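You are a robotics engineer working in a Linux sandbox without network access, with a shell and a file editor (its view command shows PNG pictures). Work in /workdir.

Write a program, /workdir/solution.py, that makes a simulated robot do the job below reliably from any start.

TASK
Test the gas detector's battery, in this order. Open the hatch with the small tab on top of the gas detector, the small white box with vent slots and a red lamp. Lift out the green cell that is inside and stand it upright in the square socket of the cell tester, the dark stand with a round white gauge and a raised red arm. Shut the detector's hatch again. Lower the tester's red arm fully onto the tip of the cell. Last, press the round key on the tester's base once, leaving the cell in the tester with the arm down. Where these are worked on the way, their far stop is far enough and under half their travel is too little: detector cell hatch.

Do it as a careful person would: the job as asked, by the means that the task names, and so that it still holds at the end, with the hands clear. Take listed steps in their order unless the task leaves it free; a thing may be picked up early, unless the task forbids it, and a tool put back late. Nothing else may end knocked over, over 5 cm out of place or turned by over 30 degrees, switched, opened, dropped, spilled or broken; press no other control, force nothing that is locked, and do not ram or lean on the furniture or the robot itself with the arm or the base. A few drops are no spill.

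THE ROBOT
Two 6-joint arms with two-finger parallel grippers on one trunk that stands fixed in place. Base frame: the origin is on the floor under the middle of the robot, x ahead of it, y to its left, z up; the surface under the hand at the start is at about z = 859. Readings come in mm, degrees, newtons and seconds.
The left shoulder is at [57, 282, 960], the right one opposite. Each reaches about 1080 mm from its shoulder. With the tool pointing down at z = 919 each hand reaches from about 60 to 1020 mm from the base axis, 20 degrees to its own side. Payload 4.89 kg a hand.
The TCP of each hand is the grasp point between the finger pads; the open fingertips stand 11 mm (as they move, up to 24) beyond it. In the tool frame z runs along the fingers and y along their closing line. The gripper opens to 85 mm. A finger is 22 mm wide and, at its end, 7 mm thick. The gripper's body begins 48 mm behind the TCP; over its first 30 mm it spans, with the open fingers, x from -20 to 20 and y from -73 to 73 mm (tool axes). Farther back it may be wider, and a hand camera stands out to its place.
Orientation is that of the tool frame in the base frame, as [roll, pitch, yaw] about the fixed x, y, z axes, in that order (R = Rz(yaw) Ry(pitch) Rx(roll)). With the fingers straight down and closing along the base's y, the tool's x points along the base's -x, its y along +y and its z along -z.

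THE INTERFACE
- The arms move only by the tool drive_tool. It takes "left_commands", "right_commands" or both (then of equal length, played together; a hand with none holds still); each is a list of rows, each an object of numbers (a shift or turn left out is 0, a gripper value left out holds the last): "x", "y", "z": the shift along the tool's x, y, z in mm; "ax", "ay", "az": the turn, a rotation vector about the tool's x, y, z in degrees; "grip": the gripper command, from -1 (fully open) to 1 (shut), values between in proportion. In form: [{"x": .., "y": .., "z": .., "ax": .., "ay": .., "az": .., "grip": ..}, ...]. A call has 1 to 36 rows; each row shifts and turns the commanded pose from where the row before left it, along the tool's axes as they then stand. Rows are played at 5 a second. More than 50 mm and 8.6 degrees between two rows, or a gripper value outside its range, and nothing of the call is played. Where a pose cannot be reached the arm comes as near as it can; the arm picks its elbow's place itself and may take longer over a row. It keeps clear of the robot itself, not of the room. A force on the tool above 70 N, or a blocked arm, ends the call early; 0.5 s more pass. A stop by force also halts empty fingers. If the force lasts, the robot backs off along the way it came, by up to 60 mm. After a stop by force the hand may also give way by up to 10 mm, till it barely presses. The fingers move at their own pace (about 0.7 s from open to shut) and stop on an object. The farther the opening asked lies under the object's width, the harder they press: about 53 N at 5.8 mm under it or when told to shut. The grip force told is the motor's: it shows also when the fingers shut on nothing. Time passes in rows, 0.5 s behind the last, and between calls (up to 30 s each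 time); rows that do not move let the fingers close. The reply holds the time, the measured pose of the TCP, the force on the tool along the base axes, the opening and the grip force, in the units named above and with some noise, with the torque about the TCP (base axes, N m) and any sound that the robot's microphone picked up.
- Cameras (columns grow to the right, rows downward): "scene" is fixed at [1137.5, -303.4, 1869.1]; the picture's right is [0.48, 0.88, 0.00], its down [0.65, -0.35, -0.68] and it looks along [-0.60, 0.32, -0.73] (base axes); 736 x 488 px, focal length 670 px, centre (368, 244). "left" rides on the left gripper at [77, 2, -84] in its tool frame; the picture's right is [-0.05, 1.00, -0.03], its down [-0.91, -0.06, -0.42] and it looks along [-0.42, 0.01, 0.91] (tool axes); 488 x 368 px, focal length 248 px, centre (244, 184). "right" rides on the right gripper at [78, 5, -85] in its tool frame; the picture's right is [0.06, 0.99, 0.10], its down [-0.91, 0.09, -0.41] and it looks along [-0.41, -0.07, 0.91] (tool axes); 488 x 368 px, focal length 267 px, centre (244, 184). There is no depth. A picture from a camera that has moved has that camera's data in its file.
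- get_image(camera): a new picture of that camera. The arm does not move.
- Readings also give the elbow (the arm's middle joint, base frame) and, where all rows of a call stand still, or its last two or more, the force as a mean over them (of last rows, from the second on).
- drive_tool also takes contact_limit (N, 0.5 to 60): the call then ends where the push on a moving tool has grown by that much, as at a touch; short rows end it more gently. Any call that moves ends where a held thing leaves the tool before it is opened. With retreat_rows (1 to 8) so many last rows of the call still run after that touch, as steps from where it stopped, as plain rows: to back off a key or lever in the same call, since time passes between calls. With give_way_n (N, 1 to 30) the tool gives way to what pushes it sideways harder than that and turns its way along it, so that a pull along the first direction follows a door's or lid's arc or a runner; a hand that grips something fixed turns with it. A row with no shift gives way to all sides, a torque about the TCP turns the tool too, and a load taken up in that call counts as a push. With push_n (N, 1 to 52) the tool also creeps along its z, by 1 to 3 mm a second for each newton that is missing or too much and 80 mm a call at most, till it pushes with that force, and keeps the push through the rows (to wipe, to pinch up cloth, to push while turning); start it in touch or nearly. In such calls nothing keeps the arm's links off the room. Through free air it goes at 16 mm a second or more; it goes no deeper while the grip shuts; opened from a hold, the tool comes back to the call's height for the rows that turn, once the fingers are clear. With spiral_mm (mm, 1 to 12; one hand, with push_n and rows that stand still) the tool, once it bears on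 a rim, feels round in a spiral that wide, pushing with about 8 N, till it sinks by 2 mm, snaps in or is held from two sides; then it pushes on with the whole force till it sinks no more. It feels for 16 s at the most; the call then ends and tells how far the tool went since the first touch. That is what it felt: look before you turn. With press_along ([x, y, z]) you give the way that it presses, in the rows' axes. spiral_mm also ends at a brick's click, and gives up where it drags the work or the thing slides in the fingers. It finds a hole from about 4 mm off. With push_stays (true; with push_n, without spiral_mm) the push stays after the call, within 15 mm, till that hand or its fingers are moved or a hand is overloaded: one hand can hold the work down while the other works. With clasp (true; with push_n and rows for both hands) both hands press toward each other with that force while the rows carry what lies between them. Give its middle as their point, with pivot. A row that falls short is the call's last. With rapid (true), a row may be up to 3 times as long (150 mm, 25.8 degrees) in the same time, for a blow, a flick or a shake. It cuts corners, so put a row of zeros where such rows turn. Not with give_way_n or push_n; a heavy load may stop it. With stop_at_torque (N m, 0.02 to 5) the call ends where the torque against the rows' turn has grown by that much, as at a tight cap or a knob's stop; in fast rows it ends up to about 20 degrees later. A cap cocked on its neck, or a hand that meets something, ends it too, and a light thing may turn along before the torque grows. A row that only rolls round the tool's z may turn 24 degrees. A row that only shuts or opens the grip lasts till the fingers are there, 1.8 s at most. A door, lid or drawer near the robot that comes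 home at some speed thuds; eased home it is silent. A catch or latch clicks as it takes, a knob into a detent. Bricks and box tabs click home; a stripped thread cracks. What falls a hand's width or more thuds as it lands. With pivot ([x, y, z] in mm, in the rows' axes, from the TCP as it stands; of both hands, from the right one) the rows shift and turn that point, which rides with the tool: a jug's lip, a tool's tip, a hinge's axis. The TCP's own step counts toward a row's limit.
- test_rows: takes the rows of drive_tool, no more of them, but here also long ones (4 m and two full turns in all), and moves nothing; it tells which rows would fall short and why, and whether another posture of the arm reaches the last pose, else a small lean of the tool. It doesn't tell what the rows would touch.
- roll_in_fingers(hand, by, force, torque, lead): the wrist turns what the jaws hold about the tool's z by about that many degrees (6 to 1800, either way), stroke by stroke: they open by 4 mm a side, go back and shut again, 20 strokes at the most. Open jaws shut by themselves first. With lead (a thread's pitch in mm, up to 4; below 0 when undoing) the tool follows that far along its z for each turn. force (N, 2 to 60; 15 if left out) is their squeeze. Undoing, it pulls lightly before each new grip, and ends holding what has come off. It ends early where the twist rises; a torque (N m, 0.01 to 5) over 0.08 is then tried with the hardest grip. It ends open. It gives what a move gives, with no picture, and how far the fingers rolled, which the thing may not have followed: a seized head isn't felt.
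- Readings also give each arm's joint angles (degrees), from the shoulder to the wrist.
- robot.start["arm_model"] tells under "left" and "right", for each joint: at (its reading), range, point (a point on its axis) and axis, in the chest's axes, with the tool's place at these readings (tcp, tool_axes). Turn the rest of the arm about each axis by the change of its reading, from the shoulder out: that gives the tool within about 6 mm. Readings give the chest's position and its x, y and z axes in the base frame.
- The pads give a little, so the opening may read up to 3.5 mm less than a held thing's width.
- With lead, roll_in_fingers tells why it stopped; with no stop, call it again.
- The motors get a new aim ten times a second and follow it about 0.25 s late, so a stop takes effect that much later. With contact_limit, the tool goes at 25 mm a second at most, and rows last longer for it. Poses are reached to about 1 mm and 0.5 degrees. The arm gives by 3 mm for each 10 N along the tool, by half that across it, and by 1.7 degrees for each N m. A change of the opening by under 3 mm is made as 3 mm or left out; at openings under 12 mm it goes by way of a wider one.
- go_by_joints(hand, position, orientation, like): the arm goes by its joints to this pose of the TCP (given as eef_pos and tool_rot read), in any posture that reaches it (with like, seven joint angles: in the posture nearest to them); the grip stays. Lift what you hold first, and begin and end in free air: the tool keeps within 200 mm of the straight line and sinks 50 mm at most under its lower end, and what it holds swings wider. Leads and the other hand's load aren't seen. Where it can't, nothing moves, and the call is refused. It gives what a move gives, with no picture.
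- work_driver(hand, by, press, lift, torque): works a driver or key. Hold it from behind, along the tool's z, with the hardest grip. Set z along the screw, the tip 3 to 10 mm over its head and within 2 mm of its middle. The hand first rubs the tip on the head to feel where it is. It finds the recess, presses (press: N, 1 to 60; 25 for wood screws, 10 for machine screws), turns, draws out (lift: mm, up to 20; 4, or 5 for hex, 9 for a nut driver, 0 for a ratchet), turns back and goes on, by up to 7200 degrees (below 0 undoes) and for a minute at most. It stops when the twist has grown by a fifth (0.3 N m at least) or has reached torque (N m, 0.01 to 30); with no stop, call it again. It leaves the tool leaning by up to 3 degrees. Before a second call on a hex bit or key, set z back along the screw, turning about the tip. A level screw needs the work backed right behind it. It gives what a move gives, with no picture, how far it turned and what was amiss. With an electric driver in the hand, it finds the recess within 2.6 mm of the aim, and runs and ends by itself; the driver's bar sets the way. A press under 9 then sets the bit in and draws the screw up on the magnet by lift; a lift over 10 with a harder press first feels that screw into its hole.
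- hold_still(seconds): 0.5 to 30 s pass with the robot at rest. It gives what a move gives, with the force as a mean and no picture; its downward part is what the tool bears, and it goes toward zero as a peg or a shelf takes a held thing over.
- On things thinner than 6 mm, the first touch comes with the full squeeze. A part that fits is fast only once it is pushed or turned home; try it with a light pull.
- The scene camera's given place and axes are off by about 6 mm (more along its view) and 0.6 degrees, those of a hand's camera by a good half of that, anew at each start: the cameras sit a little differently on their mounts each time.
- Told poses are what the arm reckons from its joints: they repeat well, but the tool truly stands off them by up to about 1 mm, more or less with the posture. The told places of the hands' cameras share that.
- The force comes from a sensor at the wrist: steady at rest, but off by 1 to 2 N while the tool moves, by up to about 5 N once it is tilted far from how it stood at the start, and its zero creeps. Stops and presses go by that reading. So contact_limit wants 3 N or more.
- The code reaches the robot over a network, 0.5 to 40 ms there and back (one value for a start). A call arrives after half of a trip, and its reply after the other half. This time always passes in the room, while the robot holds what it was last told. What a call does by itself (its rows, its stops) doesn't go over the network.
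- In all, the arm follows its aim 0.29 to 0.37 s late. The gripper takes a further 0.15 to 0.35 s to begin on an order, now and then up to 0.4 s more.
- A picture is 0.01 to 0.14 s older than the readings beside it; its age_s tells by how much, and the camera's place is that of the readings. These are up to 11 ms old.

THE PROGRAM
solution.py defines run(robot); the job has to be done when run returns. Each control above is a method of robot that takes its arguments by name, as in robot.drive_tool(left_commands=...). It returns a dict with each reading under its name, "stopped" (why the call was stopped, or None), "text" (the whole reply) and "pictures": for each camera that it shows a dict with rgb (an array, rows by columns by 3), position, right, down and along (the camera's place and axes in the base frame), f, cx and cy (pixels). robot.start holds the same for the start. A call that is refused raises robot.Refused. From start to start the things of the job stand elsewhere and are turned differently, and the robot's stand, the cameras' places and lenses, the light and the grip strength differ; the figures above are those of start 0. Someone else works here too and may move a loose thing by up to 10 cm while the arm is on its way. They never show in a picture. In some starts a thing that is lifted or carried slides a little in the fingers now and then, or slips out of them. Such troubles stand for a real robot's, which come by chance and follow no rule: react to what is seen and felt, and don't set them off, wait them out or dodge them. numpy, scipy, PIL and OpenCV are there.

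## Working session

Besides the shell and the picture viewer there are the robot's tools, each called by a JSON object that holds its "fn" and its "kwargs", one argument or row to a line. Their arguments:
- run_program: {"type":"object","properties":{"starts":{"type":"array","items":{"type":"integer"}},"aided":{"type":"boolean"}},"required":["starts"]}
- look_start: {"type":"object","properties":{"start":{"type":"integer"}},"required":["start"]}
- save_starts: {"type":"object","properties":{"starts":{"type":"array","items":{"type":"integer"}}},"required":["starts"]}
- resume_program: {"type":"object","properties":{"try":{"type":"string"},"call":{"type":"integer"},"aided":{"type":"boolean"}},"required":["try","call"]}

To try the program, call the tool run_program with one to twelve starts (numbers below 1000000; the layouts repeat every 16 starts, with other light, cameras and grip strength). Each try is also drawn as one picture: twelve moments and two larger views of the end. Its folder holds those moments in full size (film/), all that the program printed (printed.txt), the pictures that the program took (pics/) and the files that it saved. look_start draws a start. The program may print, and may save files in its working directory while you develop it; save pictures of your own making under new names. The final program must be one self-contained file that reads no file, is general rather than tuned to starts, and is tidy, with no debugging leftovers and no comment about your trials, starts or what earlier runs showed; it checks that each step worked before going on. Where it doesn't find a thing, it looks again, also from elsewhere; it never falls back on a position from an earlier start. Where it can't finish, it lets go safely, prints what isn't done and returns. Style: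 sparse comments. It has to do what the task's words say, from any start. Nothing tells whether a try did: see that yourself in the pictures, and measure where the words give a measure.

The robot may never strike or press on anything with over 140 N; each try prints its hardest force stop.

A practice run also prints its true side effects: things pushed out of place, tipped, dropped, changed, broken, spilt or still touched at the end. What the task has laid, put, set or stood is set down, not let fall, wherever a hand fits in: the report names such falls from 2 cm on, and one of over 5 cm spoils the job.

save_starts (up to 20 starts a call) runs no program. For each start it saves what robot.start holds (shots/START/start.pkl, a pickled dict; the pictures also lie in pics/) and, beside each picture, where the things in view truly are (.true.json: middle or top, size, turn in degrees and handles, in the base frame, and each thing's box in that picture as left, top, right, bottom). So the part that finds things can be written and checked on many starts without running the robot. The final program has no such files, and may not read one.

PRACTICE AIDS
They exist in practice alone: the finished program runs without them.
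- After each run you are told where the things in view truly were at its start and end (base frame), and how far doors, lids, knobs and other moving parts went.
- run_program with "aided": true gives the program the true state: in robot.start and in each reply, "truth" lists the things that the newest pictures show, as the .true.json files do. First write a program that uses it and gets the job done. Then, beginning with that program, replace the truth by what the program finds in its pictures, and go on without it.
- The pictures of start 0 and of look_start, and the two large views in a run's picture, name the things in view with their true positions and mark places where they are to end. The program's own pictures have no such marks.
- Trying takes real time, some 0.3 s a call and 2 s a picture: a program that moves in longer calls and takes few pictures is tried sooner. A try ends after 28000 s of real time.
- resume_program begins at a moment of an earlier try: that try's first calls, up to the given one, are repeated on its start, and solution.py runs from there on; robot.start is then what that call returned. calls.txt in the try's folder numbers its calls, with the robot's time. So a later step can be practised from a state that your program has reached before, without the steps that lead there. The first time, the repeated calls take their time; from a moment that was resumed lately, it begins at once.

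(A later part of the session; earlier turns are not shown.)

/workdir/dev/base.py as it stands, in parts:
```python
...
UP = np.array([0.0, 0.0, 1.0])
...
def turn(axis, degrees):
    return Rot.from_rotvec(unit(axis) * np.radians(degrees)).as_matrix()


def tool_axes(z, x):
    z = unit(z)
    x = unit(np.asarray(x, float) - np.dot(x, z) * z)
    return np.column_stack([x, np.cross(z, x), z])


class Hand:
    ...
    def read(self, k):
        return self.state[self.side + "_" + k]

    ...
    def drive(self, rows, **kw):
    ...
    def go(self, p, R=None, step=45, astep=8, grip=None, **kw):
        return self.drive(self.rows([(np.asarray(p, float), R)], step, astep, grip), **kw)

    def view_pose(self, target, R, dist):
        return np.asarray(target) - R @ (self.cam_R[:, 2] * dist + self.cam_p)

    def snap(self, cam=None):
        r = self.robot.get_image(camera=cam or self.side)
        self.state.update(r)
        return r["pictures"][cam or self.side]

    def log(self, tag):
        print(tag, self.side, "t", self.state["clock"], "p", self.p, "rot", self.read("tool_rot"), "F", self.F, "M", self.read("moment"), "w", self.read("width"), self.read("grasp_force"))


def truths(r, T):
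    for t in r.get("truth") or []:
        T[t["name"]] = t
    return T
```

{"fn": "run_program", "kwargs": {
  "starts": [4],
  "aided": true
}}

```text
start 4: the program ran to its end; ended at 28 s after 22 calls; force stops 0; side effects: none; picture: runs/002_start4/film.png
truly, at the start (base frame, mm): detector cell hatch middle [427.0, 141.0, 978.0], turned to -0.0 degrees (shut 0.0, open 130.0); tester bay top [446.0, -27.0, 914.0], turned -70.0 degrees; tester contact arm middle [430.0, 16.0, 992.0], turned to 120.0 degrees (shut 0.0, open 120.0); cell test key middle [464.0, -76.0, 918.0], slid to -0.0 (shut 0.0, open 3.0); detector test key middle [438.0, 204.0, 991.0], slid to -0.0 (shut 0.0, open 3.0); gas detector middle [434.0, 181.0, 943.0], turned -100.0 degrees; cell tester middle [478.0, -37.0, 949.0], turned -70.0 degrees; cleaned stamp middle [554.0, 148.0, 935.0], turned -92.0 degrees; ink pad middle [644.0, 242.0, 906.0], turned -85.0 degrees; changeover card middle [582.0, 40.0, 900.0], turned -84.0 degrees
truly, at the end (base frame, mm): detector cell hatch middle [427.0, 141.0, 978.0], turned to -0.0 degrees (shut 0.0, open 130.0); tester bay top [446.0, -27.0, 914.0], turned -70.0 degrees; tester contact arm middle [430.0, 16.0, 992.0], turned to 120.0 degrees (shut 0.0, open 120.0); cell test key middle [464.0, -76.0, 918.0], slid to -0.0 (shut 0.0, open 3.0); detector test key middle [438.0, 204.0, 991.0], slid to -0.0 (shut 0.0, open 3.0); gas detector middle [434.0, 181.0, 943.0], turned -100.0 degrees; cell tester middle [478.0, -37.0, 949.0], turned -70.0 degrees; cleaned stamp middle [554.0, 148.0, 935.0], turned -92.0 degrees; ink pad middle [644.0, 242.0, 906.0], turned -85.0 degrees; changeover card middle [582.0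, 40.0, 900.0], turned -84.0 degrees
truly, parts that move: detector cell hatch turns from 0 (shut) to 130 (open) degrees: -0 at the start, -0 to -0 on the way, -0 at the end; tester contact arm turns from 0 (shut) to 120 (open) degrees: 120 at the start, 120 to 120 on the way, 120 at the end; cell test key slides from 0 (shut) to 3 (open) mm: -0 at the start, -0 to -0 on the way, -0 at the end; detector test key slides from 0 (shut) to 3 (open) mm: -0 at the start, -0 to -0 on the way, -0 at the end; charger contact bar turns from 0 (shut) to 110 (open) degrees: -0 at the start, -0 to -0 on the way, -0 at the end
_grasp_force', 'left_joint angles', 'left_elbow', 'right_eef_pos', 'right_tool_rot', 'right_ft_force', 'right_moment', 'right_width', 'right_grasp_force', 'right_joint angles', 'right_elbow', "left joints allow a turn about the tool's z of", 'chest position', 'chest axes', 'truth', 'pictures']
want [ 410.7  160.9 1075.3]
view left t 9.8 p [ 410.8  160.4 1075. ] rot [-179.8, 15.1, -120.0] F [-0.7  0.1 -0.1] M [-0.02, -0.09, -0.03] w 85.1 0.0
 [] 
want [ 489.9  181.7 1076.3]
view left t 12.5 p [ 489.6  182.6 1075.7] rot [179.9, -24.4, 170.1] F [0.3 1.  0.9] M [-0.13, -0.03, 0.06] w 85.1 0.1
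 [] 
want [ 466.7  -40.7 1115.8]
view right t 15.4 p [ 466.5  -41.  1115.6] rot [-180.0, -0.2, -160.2] F [0.3 0.3 0.4] M [-0.05, 0.04, 0.01] w 85.1 0.0
 [] 
want [ 426.   -56.  1075.4]
view right t 16.9 p [ 426.1  -55.7 1075.4] rot [-180.0, 25.4, -159.9] F [ 0.1 -0.1 -0.6] M [0.08, -0.1, 0.02] w 85.1 0.1
 [] 
want [ 459.6  -15.4 1075.2]
view right t 19.4 p [ 460.4  -15.2 1074.8] rot [-179.7, 14.8, 130.2] F [-0.4 -0.6 -0.2] M [0.11, -0.1, 0.01] w 85.1 0.1
clock: 23.7
left_eef_pos: [489.1, 273.4, 1221.6]
left_tool_rot: [179.9, 0.2, -180.0]
left_ft_force: [0.2, 0.5, 0.2]
left_moment: [-0.08, 0.02, -0.01]
left_width: 85.1
left_grasp_force: 0.1
left_joint angles: [1.7, -6.9, 0.0, 84.9, 78.2, 90.1, 1.7]
left_elbow: [8.9, 415.2, 1381.9]
right_eef_pos: [478.1, -65.4, 1075.5]
right_tool_rot: [-179.7, 15.1, -90.0]
right_ft_force: [0.6, -0.3, 0.0]
right_moment: [0.02, 0.08, 0.04]
right_width: 85.1
right_grasp_force: 0.0
right_joint angles: [19.7, 1.2, 0.0, 101.4, 108.0, 75.9, -69.6]
right_elbow: [66.1, -410.2, 1385.1]
right joints allow a turn about the tool's z of: [240.0, -100.0]
chest position: [-0.1, -0.0, 960.0]
chest axes: [[1.0, 0.0, 0.0], [0.0, 1.0, 0.0], [0.0, 0.0, 1.0]] [] ['stopped', 'text', 'clock', 'left_eef_pos', 'left_tool_rot', 'left_ft_force', 'left_moment', 'left_width', 'left_grasp_force', 'left_joint angles', 'left_elbow', 'right_eef_pos', 'right_tool_rot', 'right_ft_force', 'right_moment', 'right_width', 'right_grasp_force', 'right_joint angles', 'right_elbow', "right joints allow a turn about the tool's z of", 'chest position', 'chest axes', 'truth', 'pictures']
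want [ 478.2  -65.3 1075.2]
view right t 23.7 p [ 478.1  -65.4 1075.5] rot [-179.7, 15.1, -90.0] F [ 0.6 -0.3  0. ] M [0.02, 0.08, 0.04] w 85.1 0.0
 [] 
want [ 526.5  -19.4 1077.1]
view right t 26.4 p [ 526.9  -19.1 1076.4] rot [-179.9, -24.2, -160.1] F [ 0.1 -0.8  1.3] M [0.08, 0.01, -0.04] w 85.1 0.1
```

```bash
cd /workdir; ls runs/002_start4 runs/002_start4/pics; cat > mont.py <<'E'
import sys
from PIL import Image, ImageDraw
# usage: mont.py out cols scale crop(l,t,r,b or -) files
out,cols,sc,crop=sys.argv[1],int(sys.argv[2]),float(sys.argv[3]),sys.argv[4]
ims=[]
for f in sys.argv[5:]:
    im=Image.open(f).convert('RGB')
    if crop!='-': im=im.crop(tuple(map(int,crop.split(','))))
    im=im.resize((int(im.width*sc),int(im.height*sc)),Image.BICUBIC)
    ImageDraw.Draw(im).text((3,3),f[-34:],fill=(255,255,0))
    ims.append(im)
w,h=max(i.width for i in ims),max(i.height for i in ims)
W=Image.new('RGB',(w*cols,h*((len(ims)+cols-1)//cols)))
for i,im in enumerate(ims): W.paste(im,((i%cols)*w,(i//cols)*h))
W.save(out)
E
python3 mont.py pics/a.png 3 2.2 130,70,360,300 $(ls runs/002_start4/pics/*left.png | tail -5); python3 mont.py pics/b.png 3 2.2 130,70,360,300 $(ls runs/002_start4/pics/*right.png | tail -5)
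```

```text
runs/002_start4:
calls.txt
film
film.png
pics
printed.txt
solution.py

runs/002_start4/pics:
000_left.json
000_left.png
000_right.json
000_right.png
000_scene.json
000_scene.png
002_left.json
002_left.png
004_left.json
004_left.png
007_left.json
007_left.png
009_left.json
009_left.png
012_left.json
012_left.png
015_right.json
015_right.png
017_right.json
017_right.png
020_right.json
020_right.png
022_right.json
022_right.png
025_right.json
025_right.png
```

View /workdir/pics/a.png

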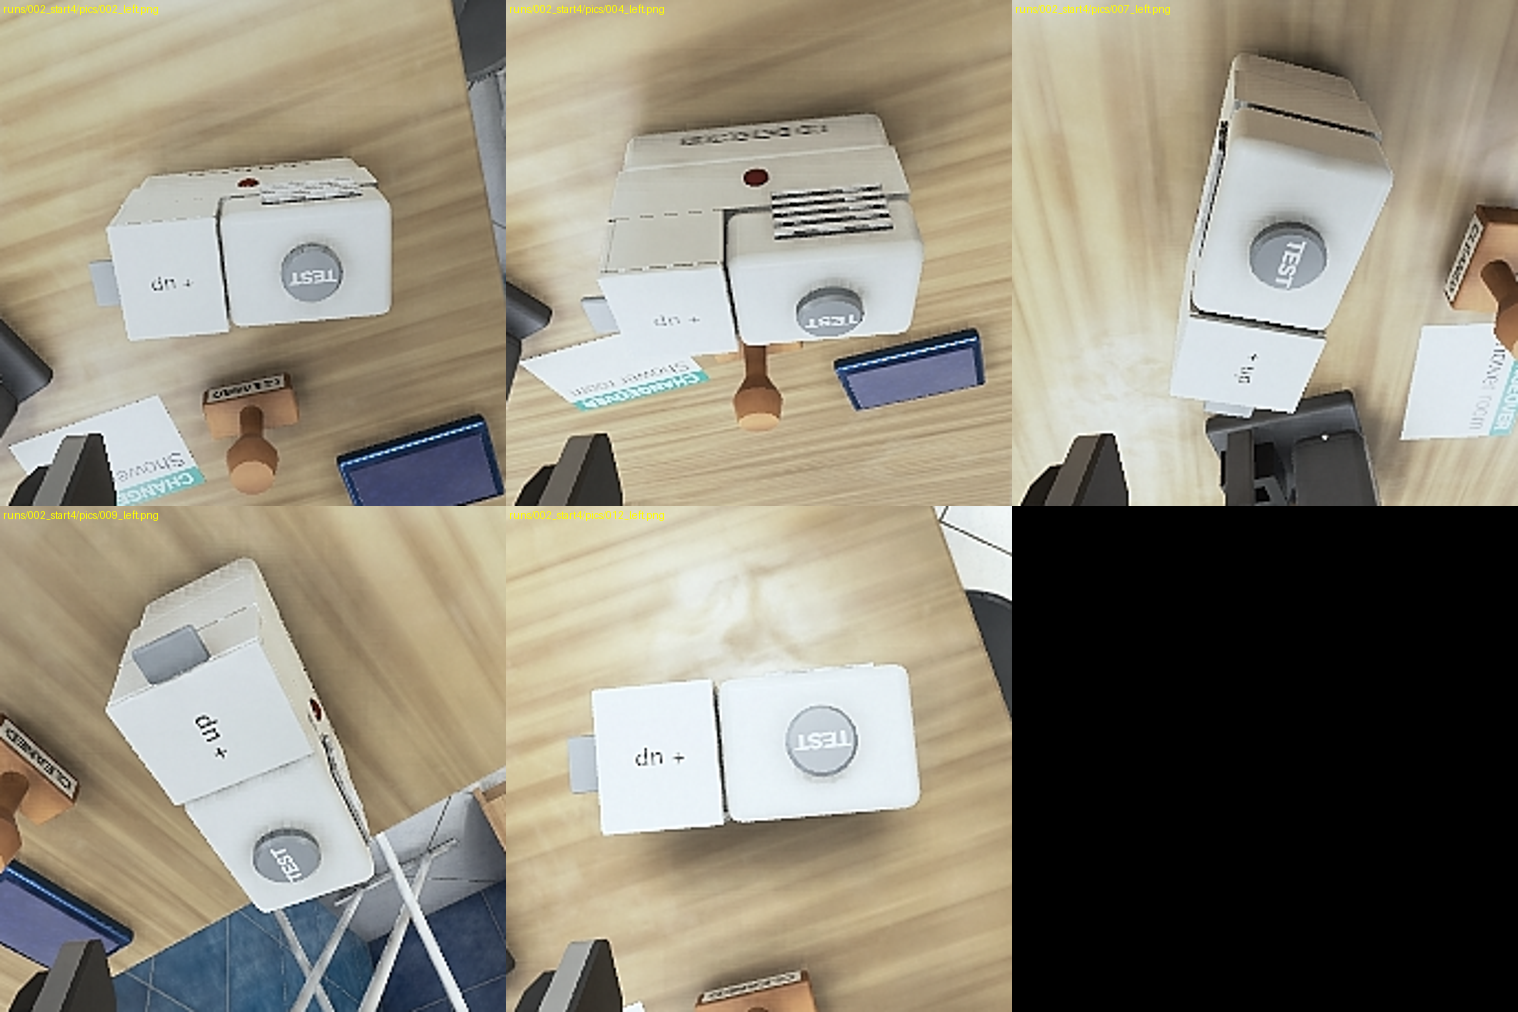

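View /workdir/pics/b.png

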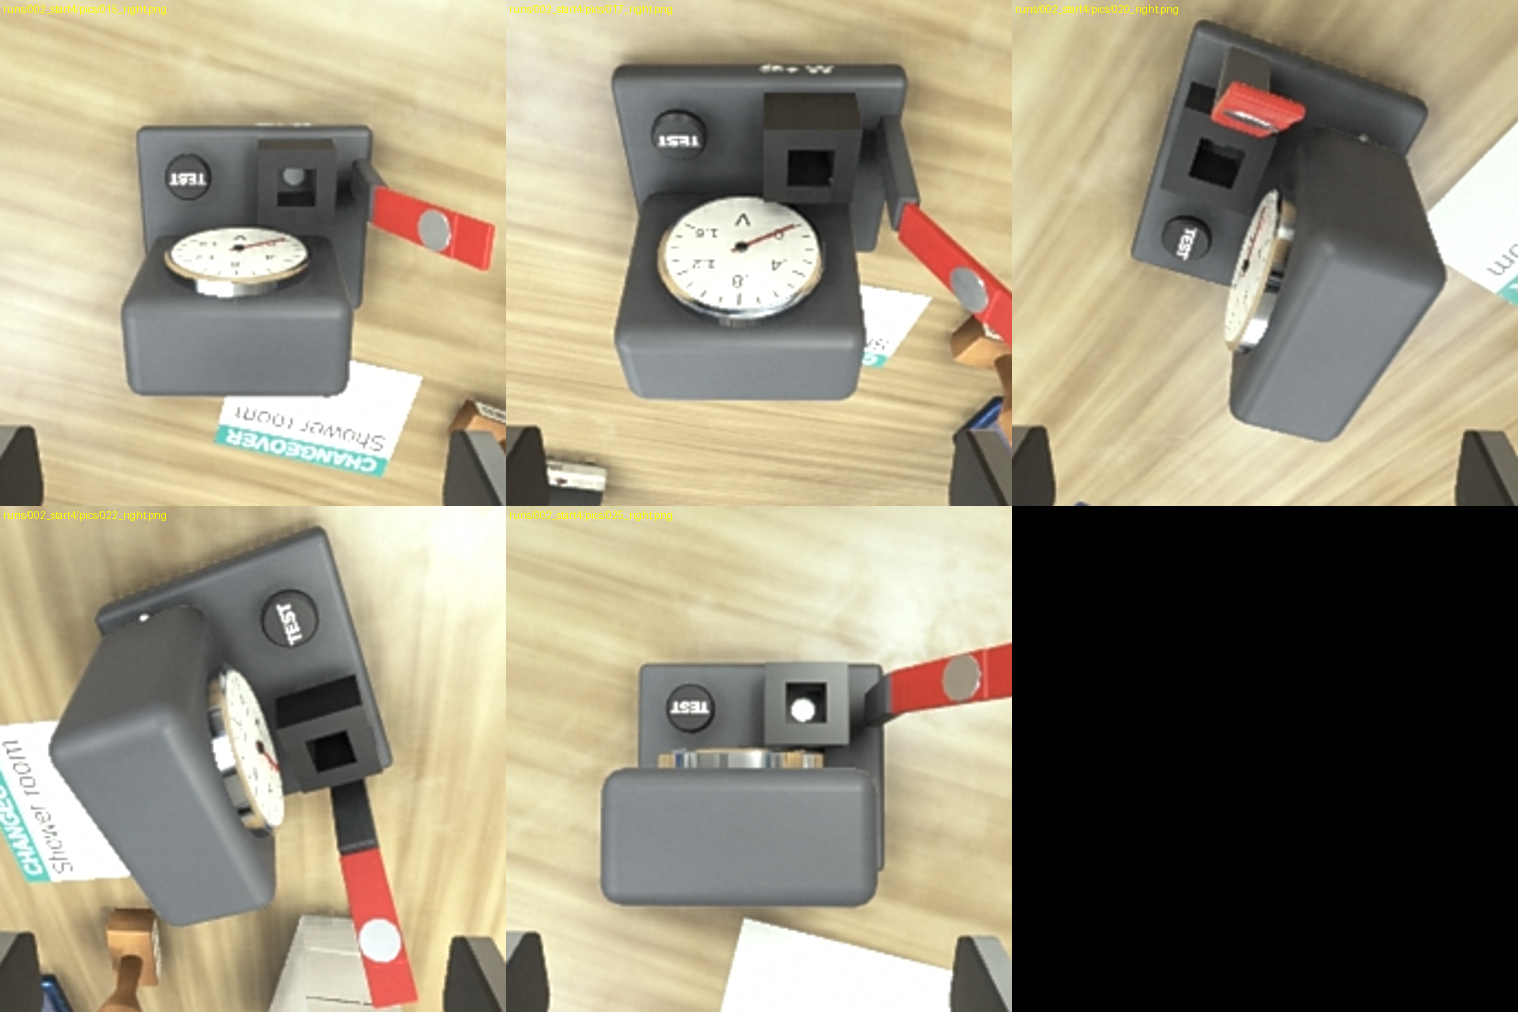

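```bash
cd /workdir; cat > rect.py <<'E'
import json,numpy as np,cv2
def load(f):
    d=json.load(open(f.replace('.png','.json'))); d={k:np.array(v) if isinstance(v,list) else v for k,v in d.items()}
    d['rgb']=cv2.imread(f)[:,:,::-1].copy(); return d
def proj(c,P):
    q=P-c['position']; z=q@c['along']
    return np.stack([c['cx']+c['f']*(q@c['right'])/z-.5,c['cy']+c['f']*(q@c['down'])/z-.5],-1)
def world(pose,P):
    x,y,z,yaw,s=pose; a=np.radians(yaw)
    R=np.array([[np.cos(a),-np.sin(a),0],[np.sin(a),np.cos(a),0],[0,0,1]])
    return s*np.asarray(P,float)@R.T+[x,y,z]
def rect(c,pose,ax,val,ur,vr,k=5,gain=1):
    u=np.arange(ur[0],ur[1],1/k); v=np.arange(vr[1],vr[0],-1/k)
    U,V=np.meshgrid(u,v); W=np.full_like(U,val)
    P=np.stack({'z':(U,V,W),'y':(U,W,V),'x':(W,U,V)}[ax],-1)
    m=proj(c,world(pose,P)).astype(np.float32)
    im=np.clip(cv2.remap(c['rgb'],m[...,0],m[...,1],cv2.INTER_CUBIC)*float(gain),0,255).astype(np.uint8)
    o=im.copy()
    for a in range(int(np.ceil(ur[0]/10))*10,ur[1],10):
        X=int((a-ur[0])*k); cv2.line(o,(X,0),(X,im.shape[0]),(0,0,255),1); cv2.putText(im,str(a),(X+1,10),0,.35,(255,0,255))
    for a in range(int(np.ceil(vr[0]/10))*10,vr[1],10):
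        Y=int((vr[1]-a)*k); cv2.line(o,(0,Y),(im.shape[1],Y),(0,0,255),1); cv2.putText(im,str(a),(1,Y-1),0,.35,(255,0,255))
    im=cv2.addWeighted(im,.75,o,.25,0); cv2.putText(im,f'{ax}={val}',(30,30),0,.6,(255,0,0),2)
    return im
def sheet(ims,cols,out):
    h=max(i.shape[0] for i in ims); w=max(i.shape[1] for i in ims)
    W=np.zeros((h*((len(ims)+cols-1)//cols),w*cols,3),np.uint8)
    for i,im in enumerate(ims): W[(i//cols)*h:(i//cols)*h+im.shape[0],(i%cols)*w:(i%cols)*w+im.shape[1]]=im
    cv2.imwrite(out,W[:,:,::-1])
E
cat > dev/e2.py <<'E'

def grip_for(w):
    return float(np.clip(1 - 2 * w / 85.0, -1, 1))

def run(robot):
    st = dict(robot.start)
    T = truths(st, {})
    L, Rr = Hand(robot, "left", st), Hand(robot, "right", st)
    det, hat = T["gas detector"], T["detector cell hatch"]
    s = det["size"][0] / 110
    A = turn(UP, det["yaw"])
    O = np.array(det["centre"][:2] + [det["foot_top_z"][0]])
    W = lambda *p: O + A @ (s * np.array(p, float))
    ex, ey = A[:, 0], A[:, 1]
    Rv = turn(ex, 25) @ tool_axes(-UP, -ey)
    Rv = turn(UP, 40) @ Rv
    Rr.go(Rr.view_pose(W(40, 0, 80), Rv, 330) + [0, 0, 0], Rv)
    al = np.radians(15)
    z = -np.sin(al) * ex - np.cos(al) * UP
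    R = tool_axes(z, -ex)
    C = W(55, 0, 76) + 2 * ex
    p = C - 11 * R[:, 0] - 24 * z
    L.go(p + 60 * UP, R, grip=grip_for(36))
    L.snap()
    L.go(p, R, contact_limit=5); L.log("down")
    L.snap(); Rr.snap()
    L.drive([{"grip": grip_for(20 * s - 2)}] * 3); L.log("grip")
    piv = W(12, 0, 84)
    def show(tag):
        L.log(tag)
        Rr.snap(); truths(st, T)
        print("   ", T["detector cell hatch"]["now"], T["gas detector"], [l for l in st["text"].split("\n") if "sound" in l or "hear" in l])
    show("gripped")
    for th in (2, 4, 8, 15, 30, 45, 60):
        Q = turn(-ey, th)
        r = L.go(piv + Q @ (p - piv), Q @ R, astep=3)
        print([k for k in r if k not in robot.start], r["text"][-200:] if th < 10 else "")
        show(th)
    L.drive([{"grip": grip_for(36)}] * 3)
    robot.hold_still(seconds=3)
    show("released")
    L.snap()
    print(T.keys())
E
cat dev/base.py dev/e2.py > solution.py
python3 -c "
from rect import *
R='runs/002_start4/pics/'
D=(434,181,899.6,-100,1.043); T=(478,-37,899.6,-70,1.043)
sheet([rect(load(R+'012_left.png'),D,'z',84,(-70,80),(-40,40)),rect(load(R+'004_left.png'),D,'y',-25,(-70,80),(-5,95)),
rect(load(R+'025_right.png'),T,'z',40,(-70,80),(-60,40)),rect(load(R+'017_right.png'),T,'y',-26,(-90,60),(25,125))],2,'pics/a.png')
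"
```

```text
(no output)
```

View /workdir/pics/a.png

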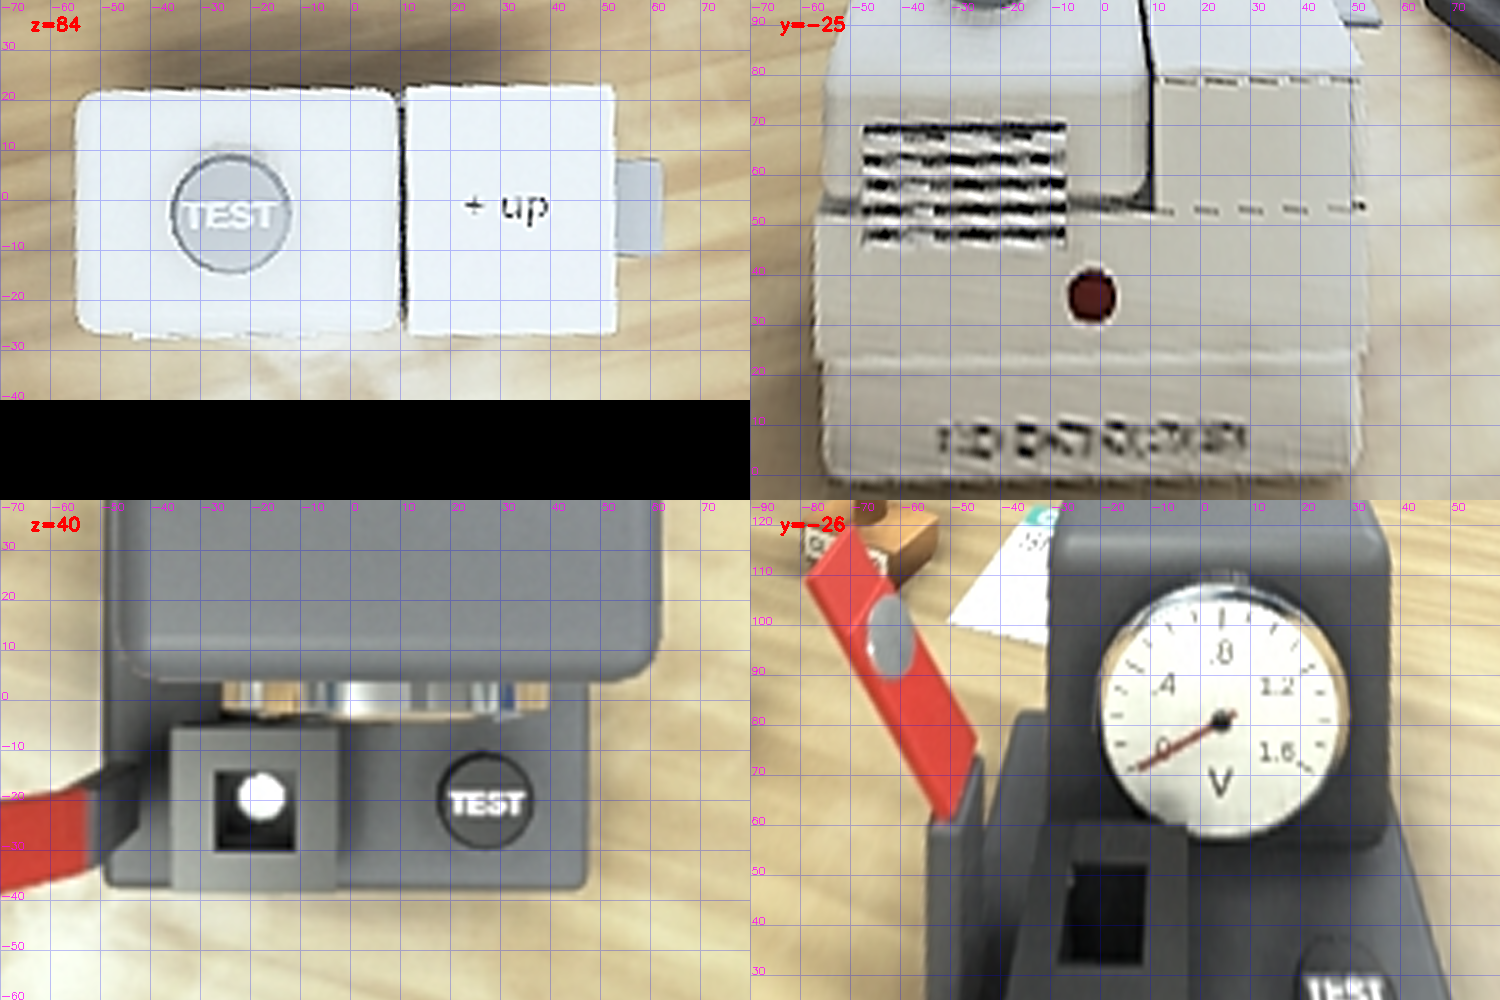

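{"fn": "run_program", "kwargs": {
  "starts": [4],
  "aided": true
}}

```text
start 4: the program ran to its end; ended at 23 s after 26 calls; force stops 0; side effects: none; picture: runs/003_start4/film.png
truly, at the start (base frame, mm): detector cell hatch middle [427.0, 141.0, 978.0], turned to -0.0 degrees (shut 0.0, open 130.0); tester bay top [446.0, -27.0, 914.0], turned -70.0 degrees; tester contact arm middle [430.0, 16.0, 992.0], turned to 120.0 degrees (shut 0.0, open 120.0); cell test key middle [464.0, -76.0, 918.0], slid to -0.0 (shut 0.0, open 3.0); detector test key middle [438.0, 204.0, 991.0], slid to -0.0 (shut 0.0, open 3.0); gas detector middle [434.0, 181.0, 943.0], turned -100.0 degrees; cell tester middle [478.0, -37.0, 949.0], turned -70.0 degrees; cleaned stamp middle [554.0, 148.0, 935.0], turned -92.0 degrees; ink pad middle [644.0, 242.0, 906.0], turned -85.0 degrees; changeover card middle [582.0, 40.0, 900.0], turned -84.0 degrees
truly, at the end (base frame, mm): detector cell hatch middle [427.0, 141.0, 978.0], turned to -0.0 degrees (shut 0.0, open 130.0); rechargeable cell middle [429.0, 150.0, 957.0], turned 80.0 degrees; tester bay top [446.0, -27.0, 914.0], turned -70.0 degrees; tester contact arm middle [430.0, 16.0, 992.0], turned to 120.0 degrees (shut 0.0, open 120.0); cell test key middle [464.0, -76.0, 918.0], slid to -0.0 (shut 0.0, open 3.0); detector test key middle [438.0, 204.0, 991.0], slid to -0.0 (shut 0.0, open 3.0); gas detector middle [434.0, 181.0, 943.0], turned -100.0 degrees; cleaned stamp middle [554.0, 148.0, 935.0], turned -92.0 degrees; cell tester middle [478.0, -37.0, 949.0], turned -70.0 degrees; changeover card middle [582.0, 40.0, 900.0], turned -84.0 degrees; ink pad middle [644.0, 242.0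, 906.0], turned -85.0 degrees
truly, parts that move: detector cell hatch turns from 0 (shut) to 130 (open) degrees: -0 at the start, -0 to -0 on the way, -0 at the end; tester contact arm turns from 0 (shut) to 120 (open) degrees: 120 at the start, 120 to 120 on the way, 120 at the end; cell test key slides from 0 (shut) to 3 (open) mm: -0 at the start, -0 to -0 on the way, -0 at the end; detector test key slides from 0 (shut) to 3 (open) mm: -0 at the start, -0 to -0 on the way, -0 at the end
81.0, 943.0], 'size': [115.0, 52.0, 88.0], 'yaw': -100.0, 'tilt': 0, 'foot_top_z': [900.0, 987.0]} []
['left hand out of reach, approached as far as the arm can', "left joints allow a turn about the tool's z of"] 
right_elbow: [39.1, -436.1, 1383.9]
left joints allow a turn about the tool's z of: [110.0, -230.0]
chest position: [-0.1, -0.0, 960.0]
chest axes: [[1.0, 0.0, 0.0], [0.0, 1.0, 0.0], [0.0, 0.0, 1.0]]
8 left t 10.1 p [ 427.6  122.8 1075.1] rot [178.8, -13.6, 90.2] F [-0.4  0.7  0.4] M [-0.13, -0.05, 0.02] w 19.3 0.0
    -0.0 {'name': 'gas detector', 'centre': [434.0, 181.0, 943.0], 'size': [115.0, 52.0, 88.0], 'yaw': -100.0, 'tilt': 0, 'foot_top_z': [900.0, 987.0]} []
['left hand out of reach, approached as far as the arm can', "left joints allow a turn about the tool's z of"] 
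15 left t 11.0 p [ 427.6  122.8 1075.1] rot [178.8, -13.6, 90.2] F [-0.3  0.7  0.6] M [-0.12, -0.03, 0.02] w 19.3 0.0
    -0.0 {'name': 'gas detector', 'centre': [434.0, 181.0, 943.0], 'size': [115.0, 52.0, 88.0], 'yaw': -100.0, 'tilt': 0, 'foot_top_z': [900.0, 987.0]} []
["left joints allow a turn about the tool's z of"] 
30 left t 13.8 p [ 423.5  119.6 1030. ] rot [179.9, 14.9, 80.0] F [1.  0.1 0.2] M [-0.01, 0.12, -0.05] w 19.3 0.1
    -0.0 {'name': 'gas detector', 'centre': [434.0, 181.0, 943.0], 'size': [115.0, 52.0, 88.0], 'yaw': -100.0, 'tilt': 0, 'foot_top_z': [900.0, 987.0]} []
["left joints allow a turn about the tool's z of"] 
45 left t 15.7 p [ 425.9  132.9 1041.2] rot [-179.9, 29.8, 80.2] F [ 1.4  0.3 -0.1] M [-0.02, 0.11, -0.11] w 19.3 0.0
    -0.0 {'name': 'gas detector', 'centre': [434.0, 181.0, 943.0], 'size': [115.0, 52.0, 88.0], 'yaw': -100.0, 'tilt': 0, 'foot_top_z': [900.0, 987.0]} []
["left joints allow a turn about the tool's z of"] 
60 left t 17.6 p [ 427.   147.6 1049. ] rot [-179.9, 45.3, 80.1] F [3.  0.5 0.4] M [0.02, 0.23, -0.28] w 19.3 0.1
    -0.0 {'name': 'gas detector', 'centre': [434.0, 181.0, 943.0], 'size': [115.0, 52.0, 88.0], 'yaw': -100.0, 'tilt': 0, 'foot_top_z': [900.0, 987.0]} []
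released left t 19.3 p [ 427.   147.5 1049.3] rot [-179.9, 45.3, 80.1] F [2.9 0.5 0.6] M [0.01, 0.22, -0.28] w 36.4 0.1
    -0.0 {'name': 'gas detector', 'centre': [434.0, 181.0, 943.0], 'size': [115.0, 52.0, 88.0], 'yaw': -100.0, 'tilt': 0, 'foot_top_z': [900.0, 987.0]} []
dict_keys(['detector cell hatch', 'tester bay', 'tester contact arm', 'cell test key', 'detector test key', 'gas detector', 'cell tester', 'cleaned stamp', 'ink pad', 'changeover card'])
```

```bash
cd /workdir; head -c 1500 runs/003_start4/printed.txt; head -12 runs/003_start4/calls.txt | cut -c1-250; ls runs/003_start4/film
```

```text
down left t 5.6 p [ 427.8  122.6 1076. ] rot [178.8, -13.6, 90.2] F [-0.2  0.8  0.4] M [-0.15, -0.01, 0.03] w 36.4 0.1
grip left t 7.4 p [ 427.8  122.6 1076.1] rot [178.8, -13.6, 90.2] F [-0.1  0.7  0.1] M [-0.12, 0.0, 0.04] w 19.3 0.1
gripped left t 7.4 p [ 427.8  122.6 1076.1] rot [178.8, -13.6, 90.2] F [-0.1  0.7  0.1] M [-0.12, 0.0, 0.04] w 19.3 0.1
    -0.0 {'name': 'gas detector', 'centre': [434.0, 181.0, 943.0], 'size': [115.0, 52.0, 88.0], 'yaw': -100.0, 'tilt': 0, 'foot_top_z': [900.0, 987.0]} []
['left hand out of reach, approached as far as the arm can', "left joints allow a turn about the tool's z of"] 
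right_elbow: [39.1, -436.1, 1383.9]
left joints allow a turn about the tool's z of: [110.0, -230.0]
chest position: [-0.1, -0.0, 960.0]
chest axes: [[1.0, 0.0, 0.0], [0.0, 1.0, 0.0], [0.0, 0.0, 1.0]]
2 left t 8.3 p [ 427.6  122.8 1075.1] rot [178.8, -13.6, 90.2] F [-0.4  0.8  0.6] M [-0.14, -0.05, 0.01] w 19.3 0.1
    -0.0 {'name': 'gas detector', 'centre': [434.0, 181.0, 943.0], 'size': [115.0, 52.0, 88.0], 'yaw': -100.0, 'tilt': 0, 'foot_top_z': [900.0, 987.0]} []
['left hand out of reach, approached as far as the arm can', "left joints allow a turn about the tool's z of"] 
right_elbow: [39.1, -436.1, 1383.9]
left joints allow a turn about the tool's z of: [110.0, -230.0]
chest position: [-0.1, -0.0, 960.0]
chest axes: [[1.0, 0.0, 0.0], [0.0, 1.0, 0.0], [0.0, 0.0, 1.0]]
4 left t 9.2 p [ 427.6  122.8 1075.1] rot [178.8, -13.6, 90.2] F [-0.2  0.7  0.4] M [-0.13, -01 1.7 s drive_tool
2 4.8 s drive_tool
3 4.8 s get_image
4 5.6 s drive_tool
5 5.7 s get_image
6 5.7 s get_image
7 7.4 s drive_tool
8 7.4 s get_image
9 8.3 s drive_tool
10 8.3 s get_image
11 9.2 s drive_tool
12 9.2 s get_image
00_0s.png
01_0s.png
02_6s.png
03_6s.png
04_11s.png
05_11s.png
06_18s.png
07_18s.png
08_23s.png
09_23s.png
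10_23s.png
11_23s.png
```

View /workdir/runs/003_start4/film.png

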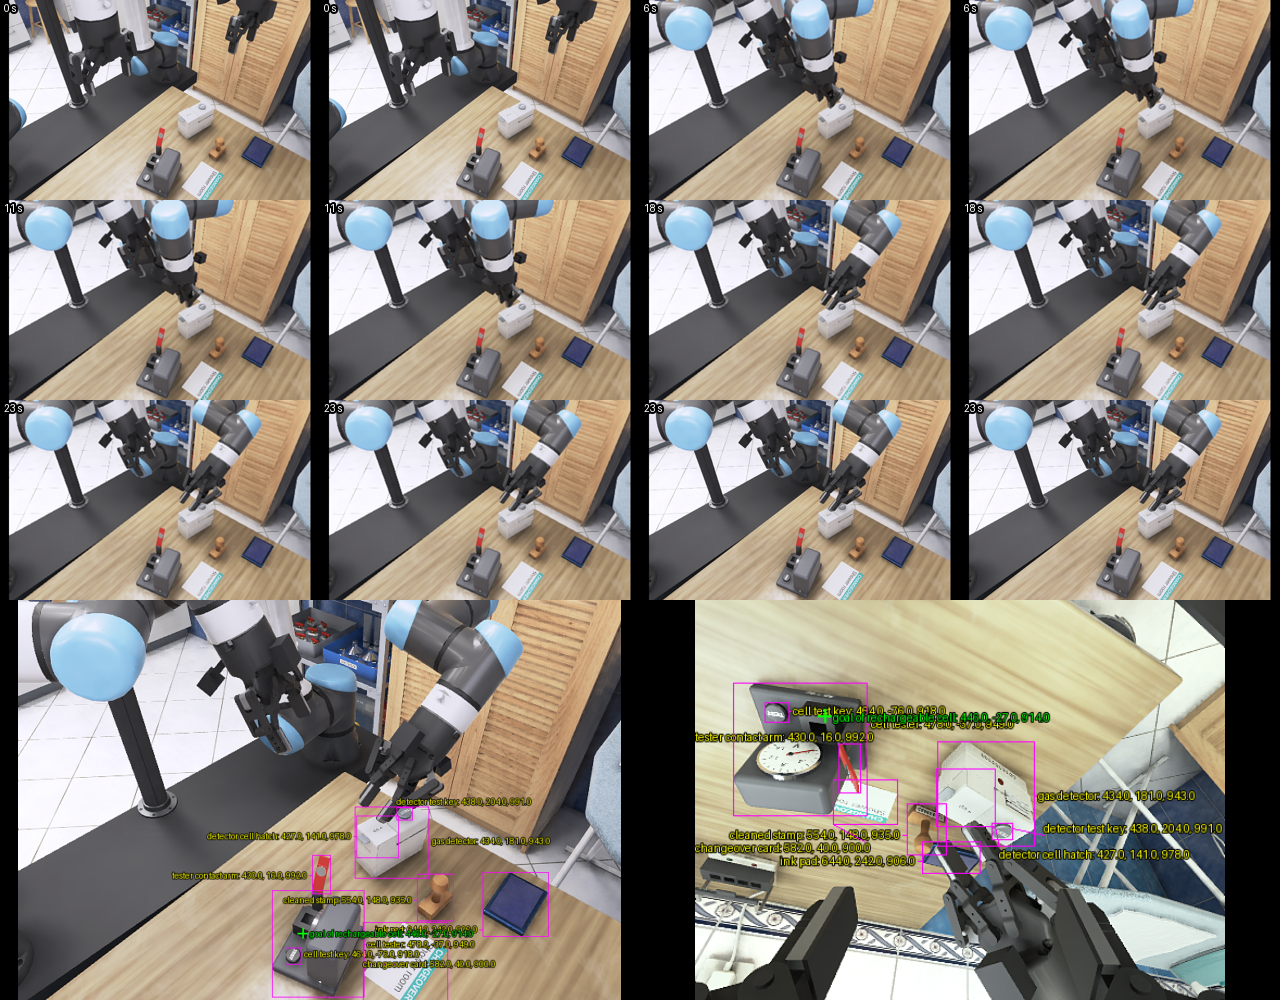

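```bash
cd /workdir; python3 - <<'E'
s=open('dev/e2.py').read()
s=s.replace("Rr.go(Rr.view_pose(W(40, 0, 80), Rv, 330) + [0, 0, 0], Rv)","Rv = turn(UP, 25) @ Rv\n    Rr.go([300, -200, O[2] + 200], Rv)")
s=s.replace("Rr.snap(); truths","Rr.snap('scene'); truths")
s=s.replace('''        print([k for k in r if k not in robot.start], r["text"][-200:] if th < 10 else "")''','''        print([(k, r[k]) for k in r if k not in robot.start and "allow" not in k])''')
s=s.replace('T["gas detector"], [l for l in st["text"].split("\\n") if "sound" in l or "hear" in l])','[T["gas detector"][k] for k in ("centre", "yaw", "tilt")])')
open('dev/e2.py','w').write(s)
E
cat dev/base.py dev/e2.py > solution.py
```

```text
(no output)
```

{"fn": "run_program", "kwargs": {
  "starts": [4],
  "aided": true
}}

```text
start 4: the program ran to its end; ended at 26 s after 26 calls; force stops 0; side effects: none; picture: runs/004_start4/film.png
truly, at the start (base frame, mm): detector cell hatch middle [427.0, 141.0, 978.0], turned to -0.0 degrees (shut 0.0, open 130.0); tester bay top [446.0, -27.0, 914.0], turned -70.0 degrees; tester contact arm middle [430.0, 16.0, 992.0], turned to 120.0 degrees (shut 0.0, open 120.0); cell test key middle [464.0, -76.0, 918.0], slid to -0.0 (shut 0.0, open 3.0); detector test key middle [438.0, 204.0, 991.0], slid to -0.0 (shut 0.0, open 3.0); gas detector middle [434.0, 181.0, 943.0], turned -100.0 degrees; cell tester middle [478.0, -37.0, 949.0], turned -70.0 degrees; cleaned stamp middle [554.0, 148.0, 935.0], turned -92.0 degrees; ink pad middle [644.0, 242.0, 906.0], turned -85.0 degrees; changeover card middle [582.0, 40.0, 900.0], turned -84.0 degrees
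truly, at the end (base frame, mm): detector cell hatch middle [430.0, 159.0, 978.0], turned to -0.0 degrees (shut 0.0, open 130.0); rechargeable cell middle [432.0, 168.0, 957.0], turned 79.0 degrees; tester bay top [446.0, -27.0, 914.0], turned -70.0 degrees; tester contact arm middle [430.0, 16.0, 992.0], turned to 120.0 degrees (shut 0.0, open 120.0); cell test key middle [464.0, -76.0, 918.0], slid to -0.0 (shut 0.0, open 3.0); detector test key middle [442.0, 222.0, 991.0], slid to -0.0 (shut 0.0, open 3.0); gas detector middle [438.0, 199.0, 943.0], turned -101.0 degrees; cleaned stamp middle [554.0, 148.0, 935.0], turned -92.0 degrees; cell tester middle [478.0, -37.0, 949.0], turned -70.0 degrees; changeover card middle [582.0, 40.0, 900.0], turned -84.0 degrees; ink pad middle [644.0, 242.0, 906.0], turned -85.0 degrees; door key card middle [642.0, -372.0, 900.0], turned -85.0 degrees
truly, parts that move: detector cell hatch turns from 0 (shut) to 130 (open) degrees: -0 at the start, -0 to -0 on the way, -0 at the end; tester contact arm turns from 0 (shut) to 120 (open) degrees: 120 at the start, 120 to 120 on the way, 120 at the end; cell test key slides from 0 (shut) to 3 (open) mm: -0 at the start, -0 to -0 on the way, -0 at the end; detector test key slides from 0 (shut) to 3 (open) mm: -0 at the start, -0 to -0 on the way, -0 at the end
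down left t 8.6 p [421.  106.1 999.8] rot [180.0, -15.1, 80.2] F [-0.9  0.7  0.8] M [-0.13, -0.11, -0.01] w 36.4 0.1
grip left t 10.4 p [421.1 106.  999.9] rot [180.0, -15.1, 80.2] F [-0.9  0.3  0.6] M [-0.11, -0.11, 0.0] w 20.9 17.6
gripped left t 10.4 p [421.1 106.  999.9] rot [180.0, -15.1, 80.2] F [-0.9  0.3  0.6] M [-0.11, -0.11, 0.0] w 20.9 17.6
    0.0 [[434.0, 181.0, 943.0], -100.0, 0]
[]
2 left t 11.3 p [ 420.2  105.7 1001.9] rot [179.9, -12.7, 79.6] F [-0.1 -0.1 -0.3] M [0.12, -0.04, -0.01] w 20.9 17.5
    0.0 [[434.0, 180.0, 944.0], -100.0, 1]
[]
4 left t 12.2 p [ 421.5  106.7 1004. ] rot [179.9, -11.0, 80.1] F [ 0.1 -0.5 -0.3] M [0.09, -0.08, -0.08] w 20.9 16.8
    0.0 [[434.0, 180.0, 945.0], -100.0, 1]
[]
8 left t 13.3 p [ 420.9  108.5 1008.8] rot [-179.9, -7.1, 80.0] F [-0.6 -0.4 -0.6] M [0.09, -0.09, -0.01] w 20.9 16.6
    0.0 [[433.0, 179.0, 947.0], -100.0, 3]
[]
15 left t 14.6 p [ 421.4  110.7 1015.8] rot [-179.9, -0.1, 80.0] F [ 0.9  0.1 -0.5] M [0.07, 0.15, 0.01] w 20.9 16.5
    0.0 [[433.0, 177.0, 950.0], -100.0, 6]
[]
30 left t 16.5 p [ 423.2  120.7 1030.1] rot [179.9, 15.1, 79.9] F [1.4 0.4 0.2] M [0.03, 0.21, -0.06] w 20.9 17.0
    0.0 [[433.0, 175.0, 956.0], -100.0, 14]
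[]
45 left t 18.2 p [ 425.6  133.1 1042. ] rot [-179.9, 29.9, 80.2] F [1.1 0.1 0.8] M [0.03, 0.19, -0.09] w 20.9 17.4
    0.0 [[433.0, 175.0, 961.0], -100.0, 21]
[]
60 left t 20.1 p [ 428.2  147.  1048.9] rot [179.8, 45.0, 80.0] F [ 2.6  1.2 -0.2] M [-0.04, 0.26, -0.25] w 20.9 17.1
    0.0 [[433.0, 176.0, 965.0], -100.0, 28]
released left t 22.0 p [ 428.1  147.  1048.9] rot [179.7, 45.0, 80.0] F [2.9 0.9 0.7] M [-0.01, 0.22, -0.28] w 36.4 0.0
    -0.0 [[438.0, 199.0, 943.0], -101.0, 0]
dict_keys(['detector cell hatch', 'tester bay', 'tester contact arm', 'cell test key', 'detector test key', 'gas detector', 'cell tester', 'cleaned stamp', 'ink pad', 'changeover card'])
```

```bash
cd /workdir; cat > dev/e3.py <<'E'

def grip_for(w):
    return float(np.clip(1 - 2 * w / 85.0, -1, 1))

def run(robot):
    st = dict(robot.start)
    T = truths(st, {})
    L, H = Hand(robot, "left", st), Hand(robot, "right", st)
    det, hat = T["gas detector"], T["detector cell hatch"]
    s = det["size"][0] / 110
    A = turn(UP, det["yaw"])
    O = np.array(det["centre"][:2] + [det["foot_top_z"][0]])
    W = lambda *p: O + A @ (s * np.array(p, float))
    ex, ey = A[:, 0], A[:, 1]
    def lean(a):
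        a = np.radians(a)
        return tool_axes(-np.sin(a) * ex - np.cos(a) * UP, np.cos(a) * ex - np.sin(a) * UP)
    R = lean(-65)
    p = W(-42, 0, 42)
    rows = L.rows([(p - 60 * R[:, 2] + 100 * UP, R), (p - 60 * R[:, 2], R), (p, R)])
    print(robot.test_rows(left_commands=rows))
    print(robot.test_rows(left_commands=[{"x": 400}, {"y": -500}, {"x": -1500}]))
    L.go(p - 60 * R[:, 2] + 100 * UP, R)
    L.go(p - 60 * R[:, 2], R)
    L.snap()
    L.go(p, R, contact_limit=5)
    L.drive([{"grip": 1}] * 3); L.log("hold")
    L.snap()
    R = lean(15)
    C = W(55, 0, 76) + 2 * ex
    p = C + 11 * R[:, 0] - 24 * R[:, 2]
    H.go(p + 60 * UP, R, grip=grip_for(36))
    H.snap()
    H.go(p, R, contact_limit=5); H.log("down")
    H.snap()
    H.drive([{"grip": 1}] * 3); H.log("grip")
    piv = W(12, 0, 84)
    def show(tag):
        H.log(tag)
        print("    L", L.F, L.read("moment"), end="")
        H.snap('scene'); truths(st, T)
        print("   ", T["detector cell hatch"]["now"], [T["gas detector"][k] for k in ("centre", "yaw", "tilt")])
    show("gripped")
    for th in (2, 4, 8, 15, 30, 45):
        Q = turn(-ey, th)
        r = H.go(piv + Q @ (p - piv), Q @ R, astep=3)
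        print([(k, r[k]) for k in r if k not in robot.start and "allow" not in k])
        show(th)
    H.drive([{"grip": grip_for(36)}] * 3)
    robot.hold_still(seconds=3)
    show("released")
    H.snap(); L.snap()
E
cat dev/base.py dev/e3.py > solution.py
```

```text
(no output)
```

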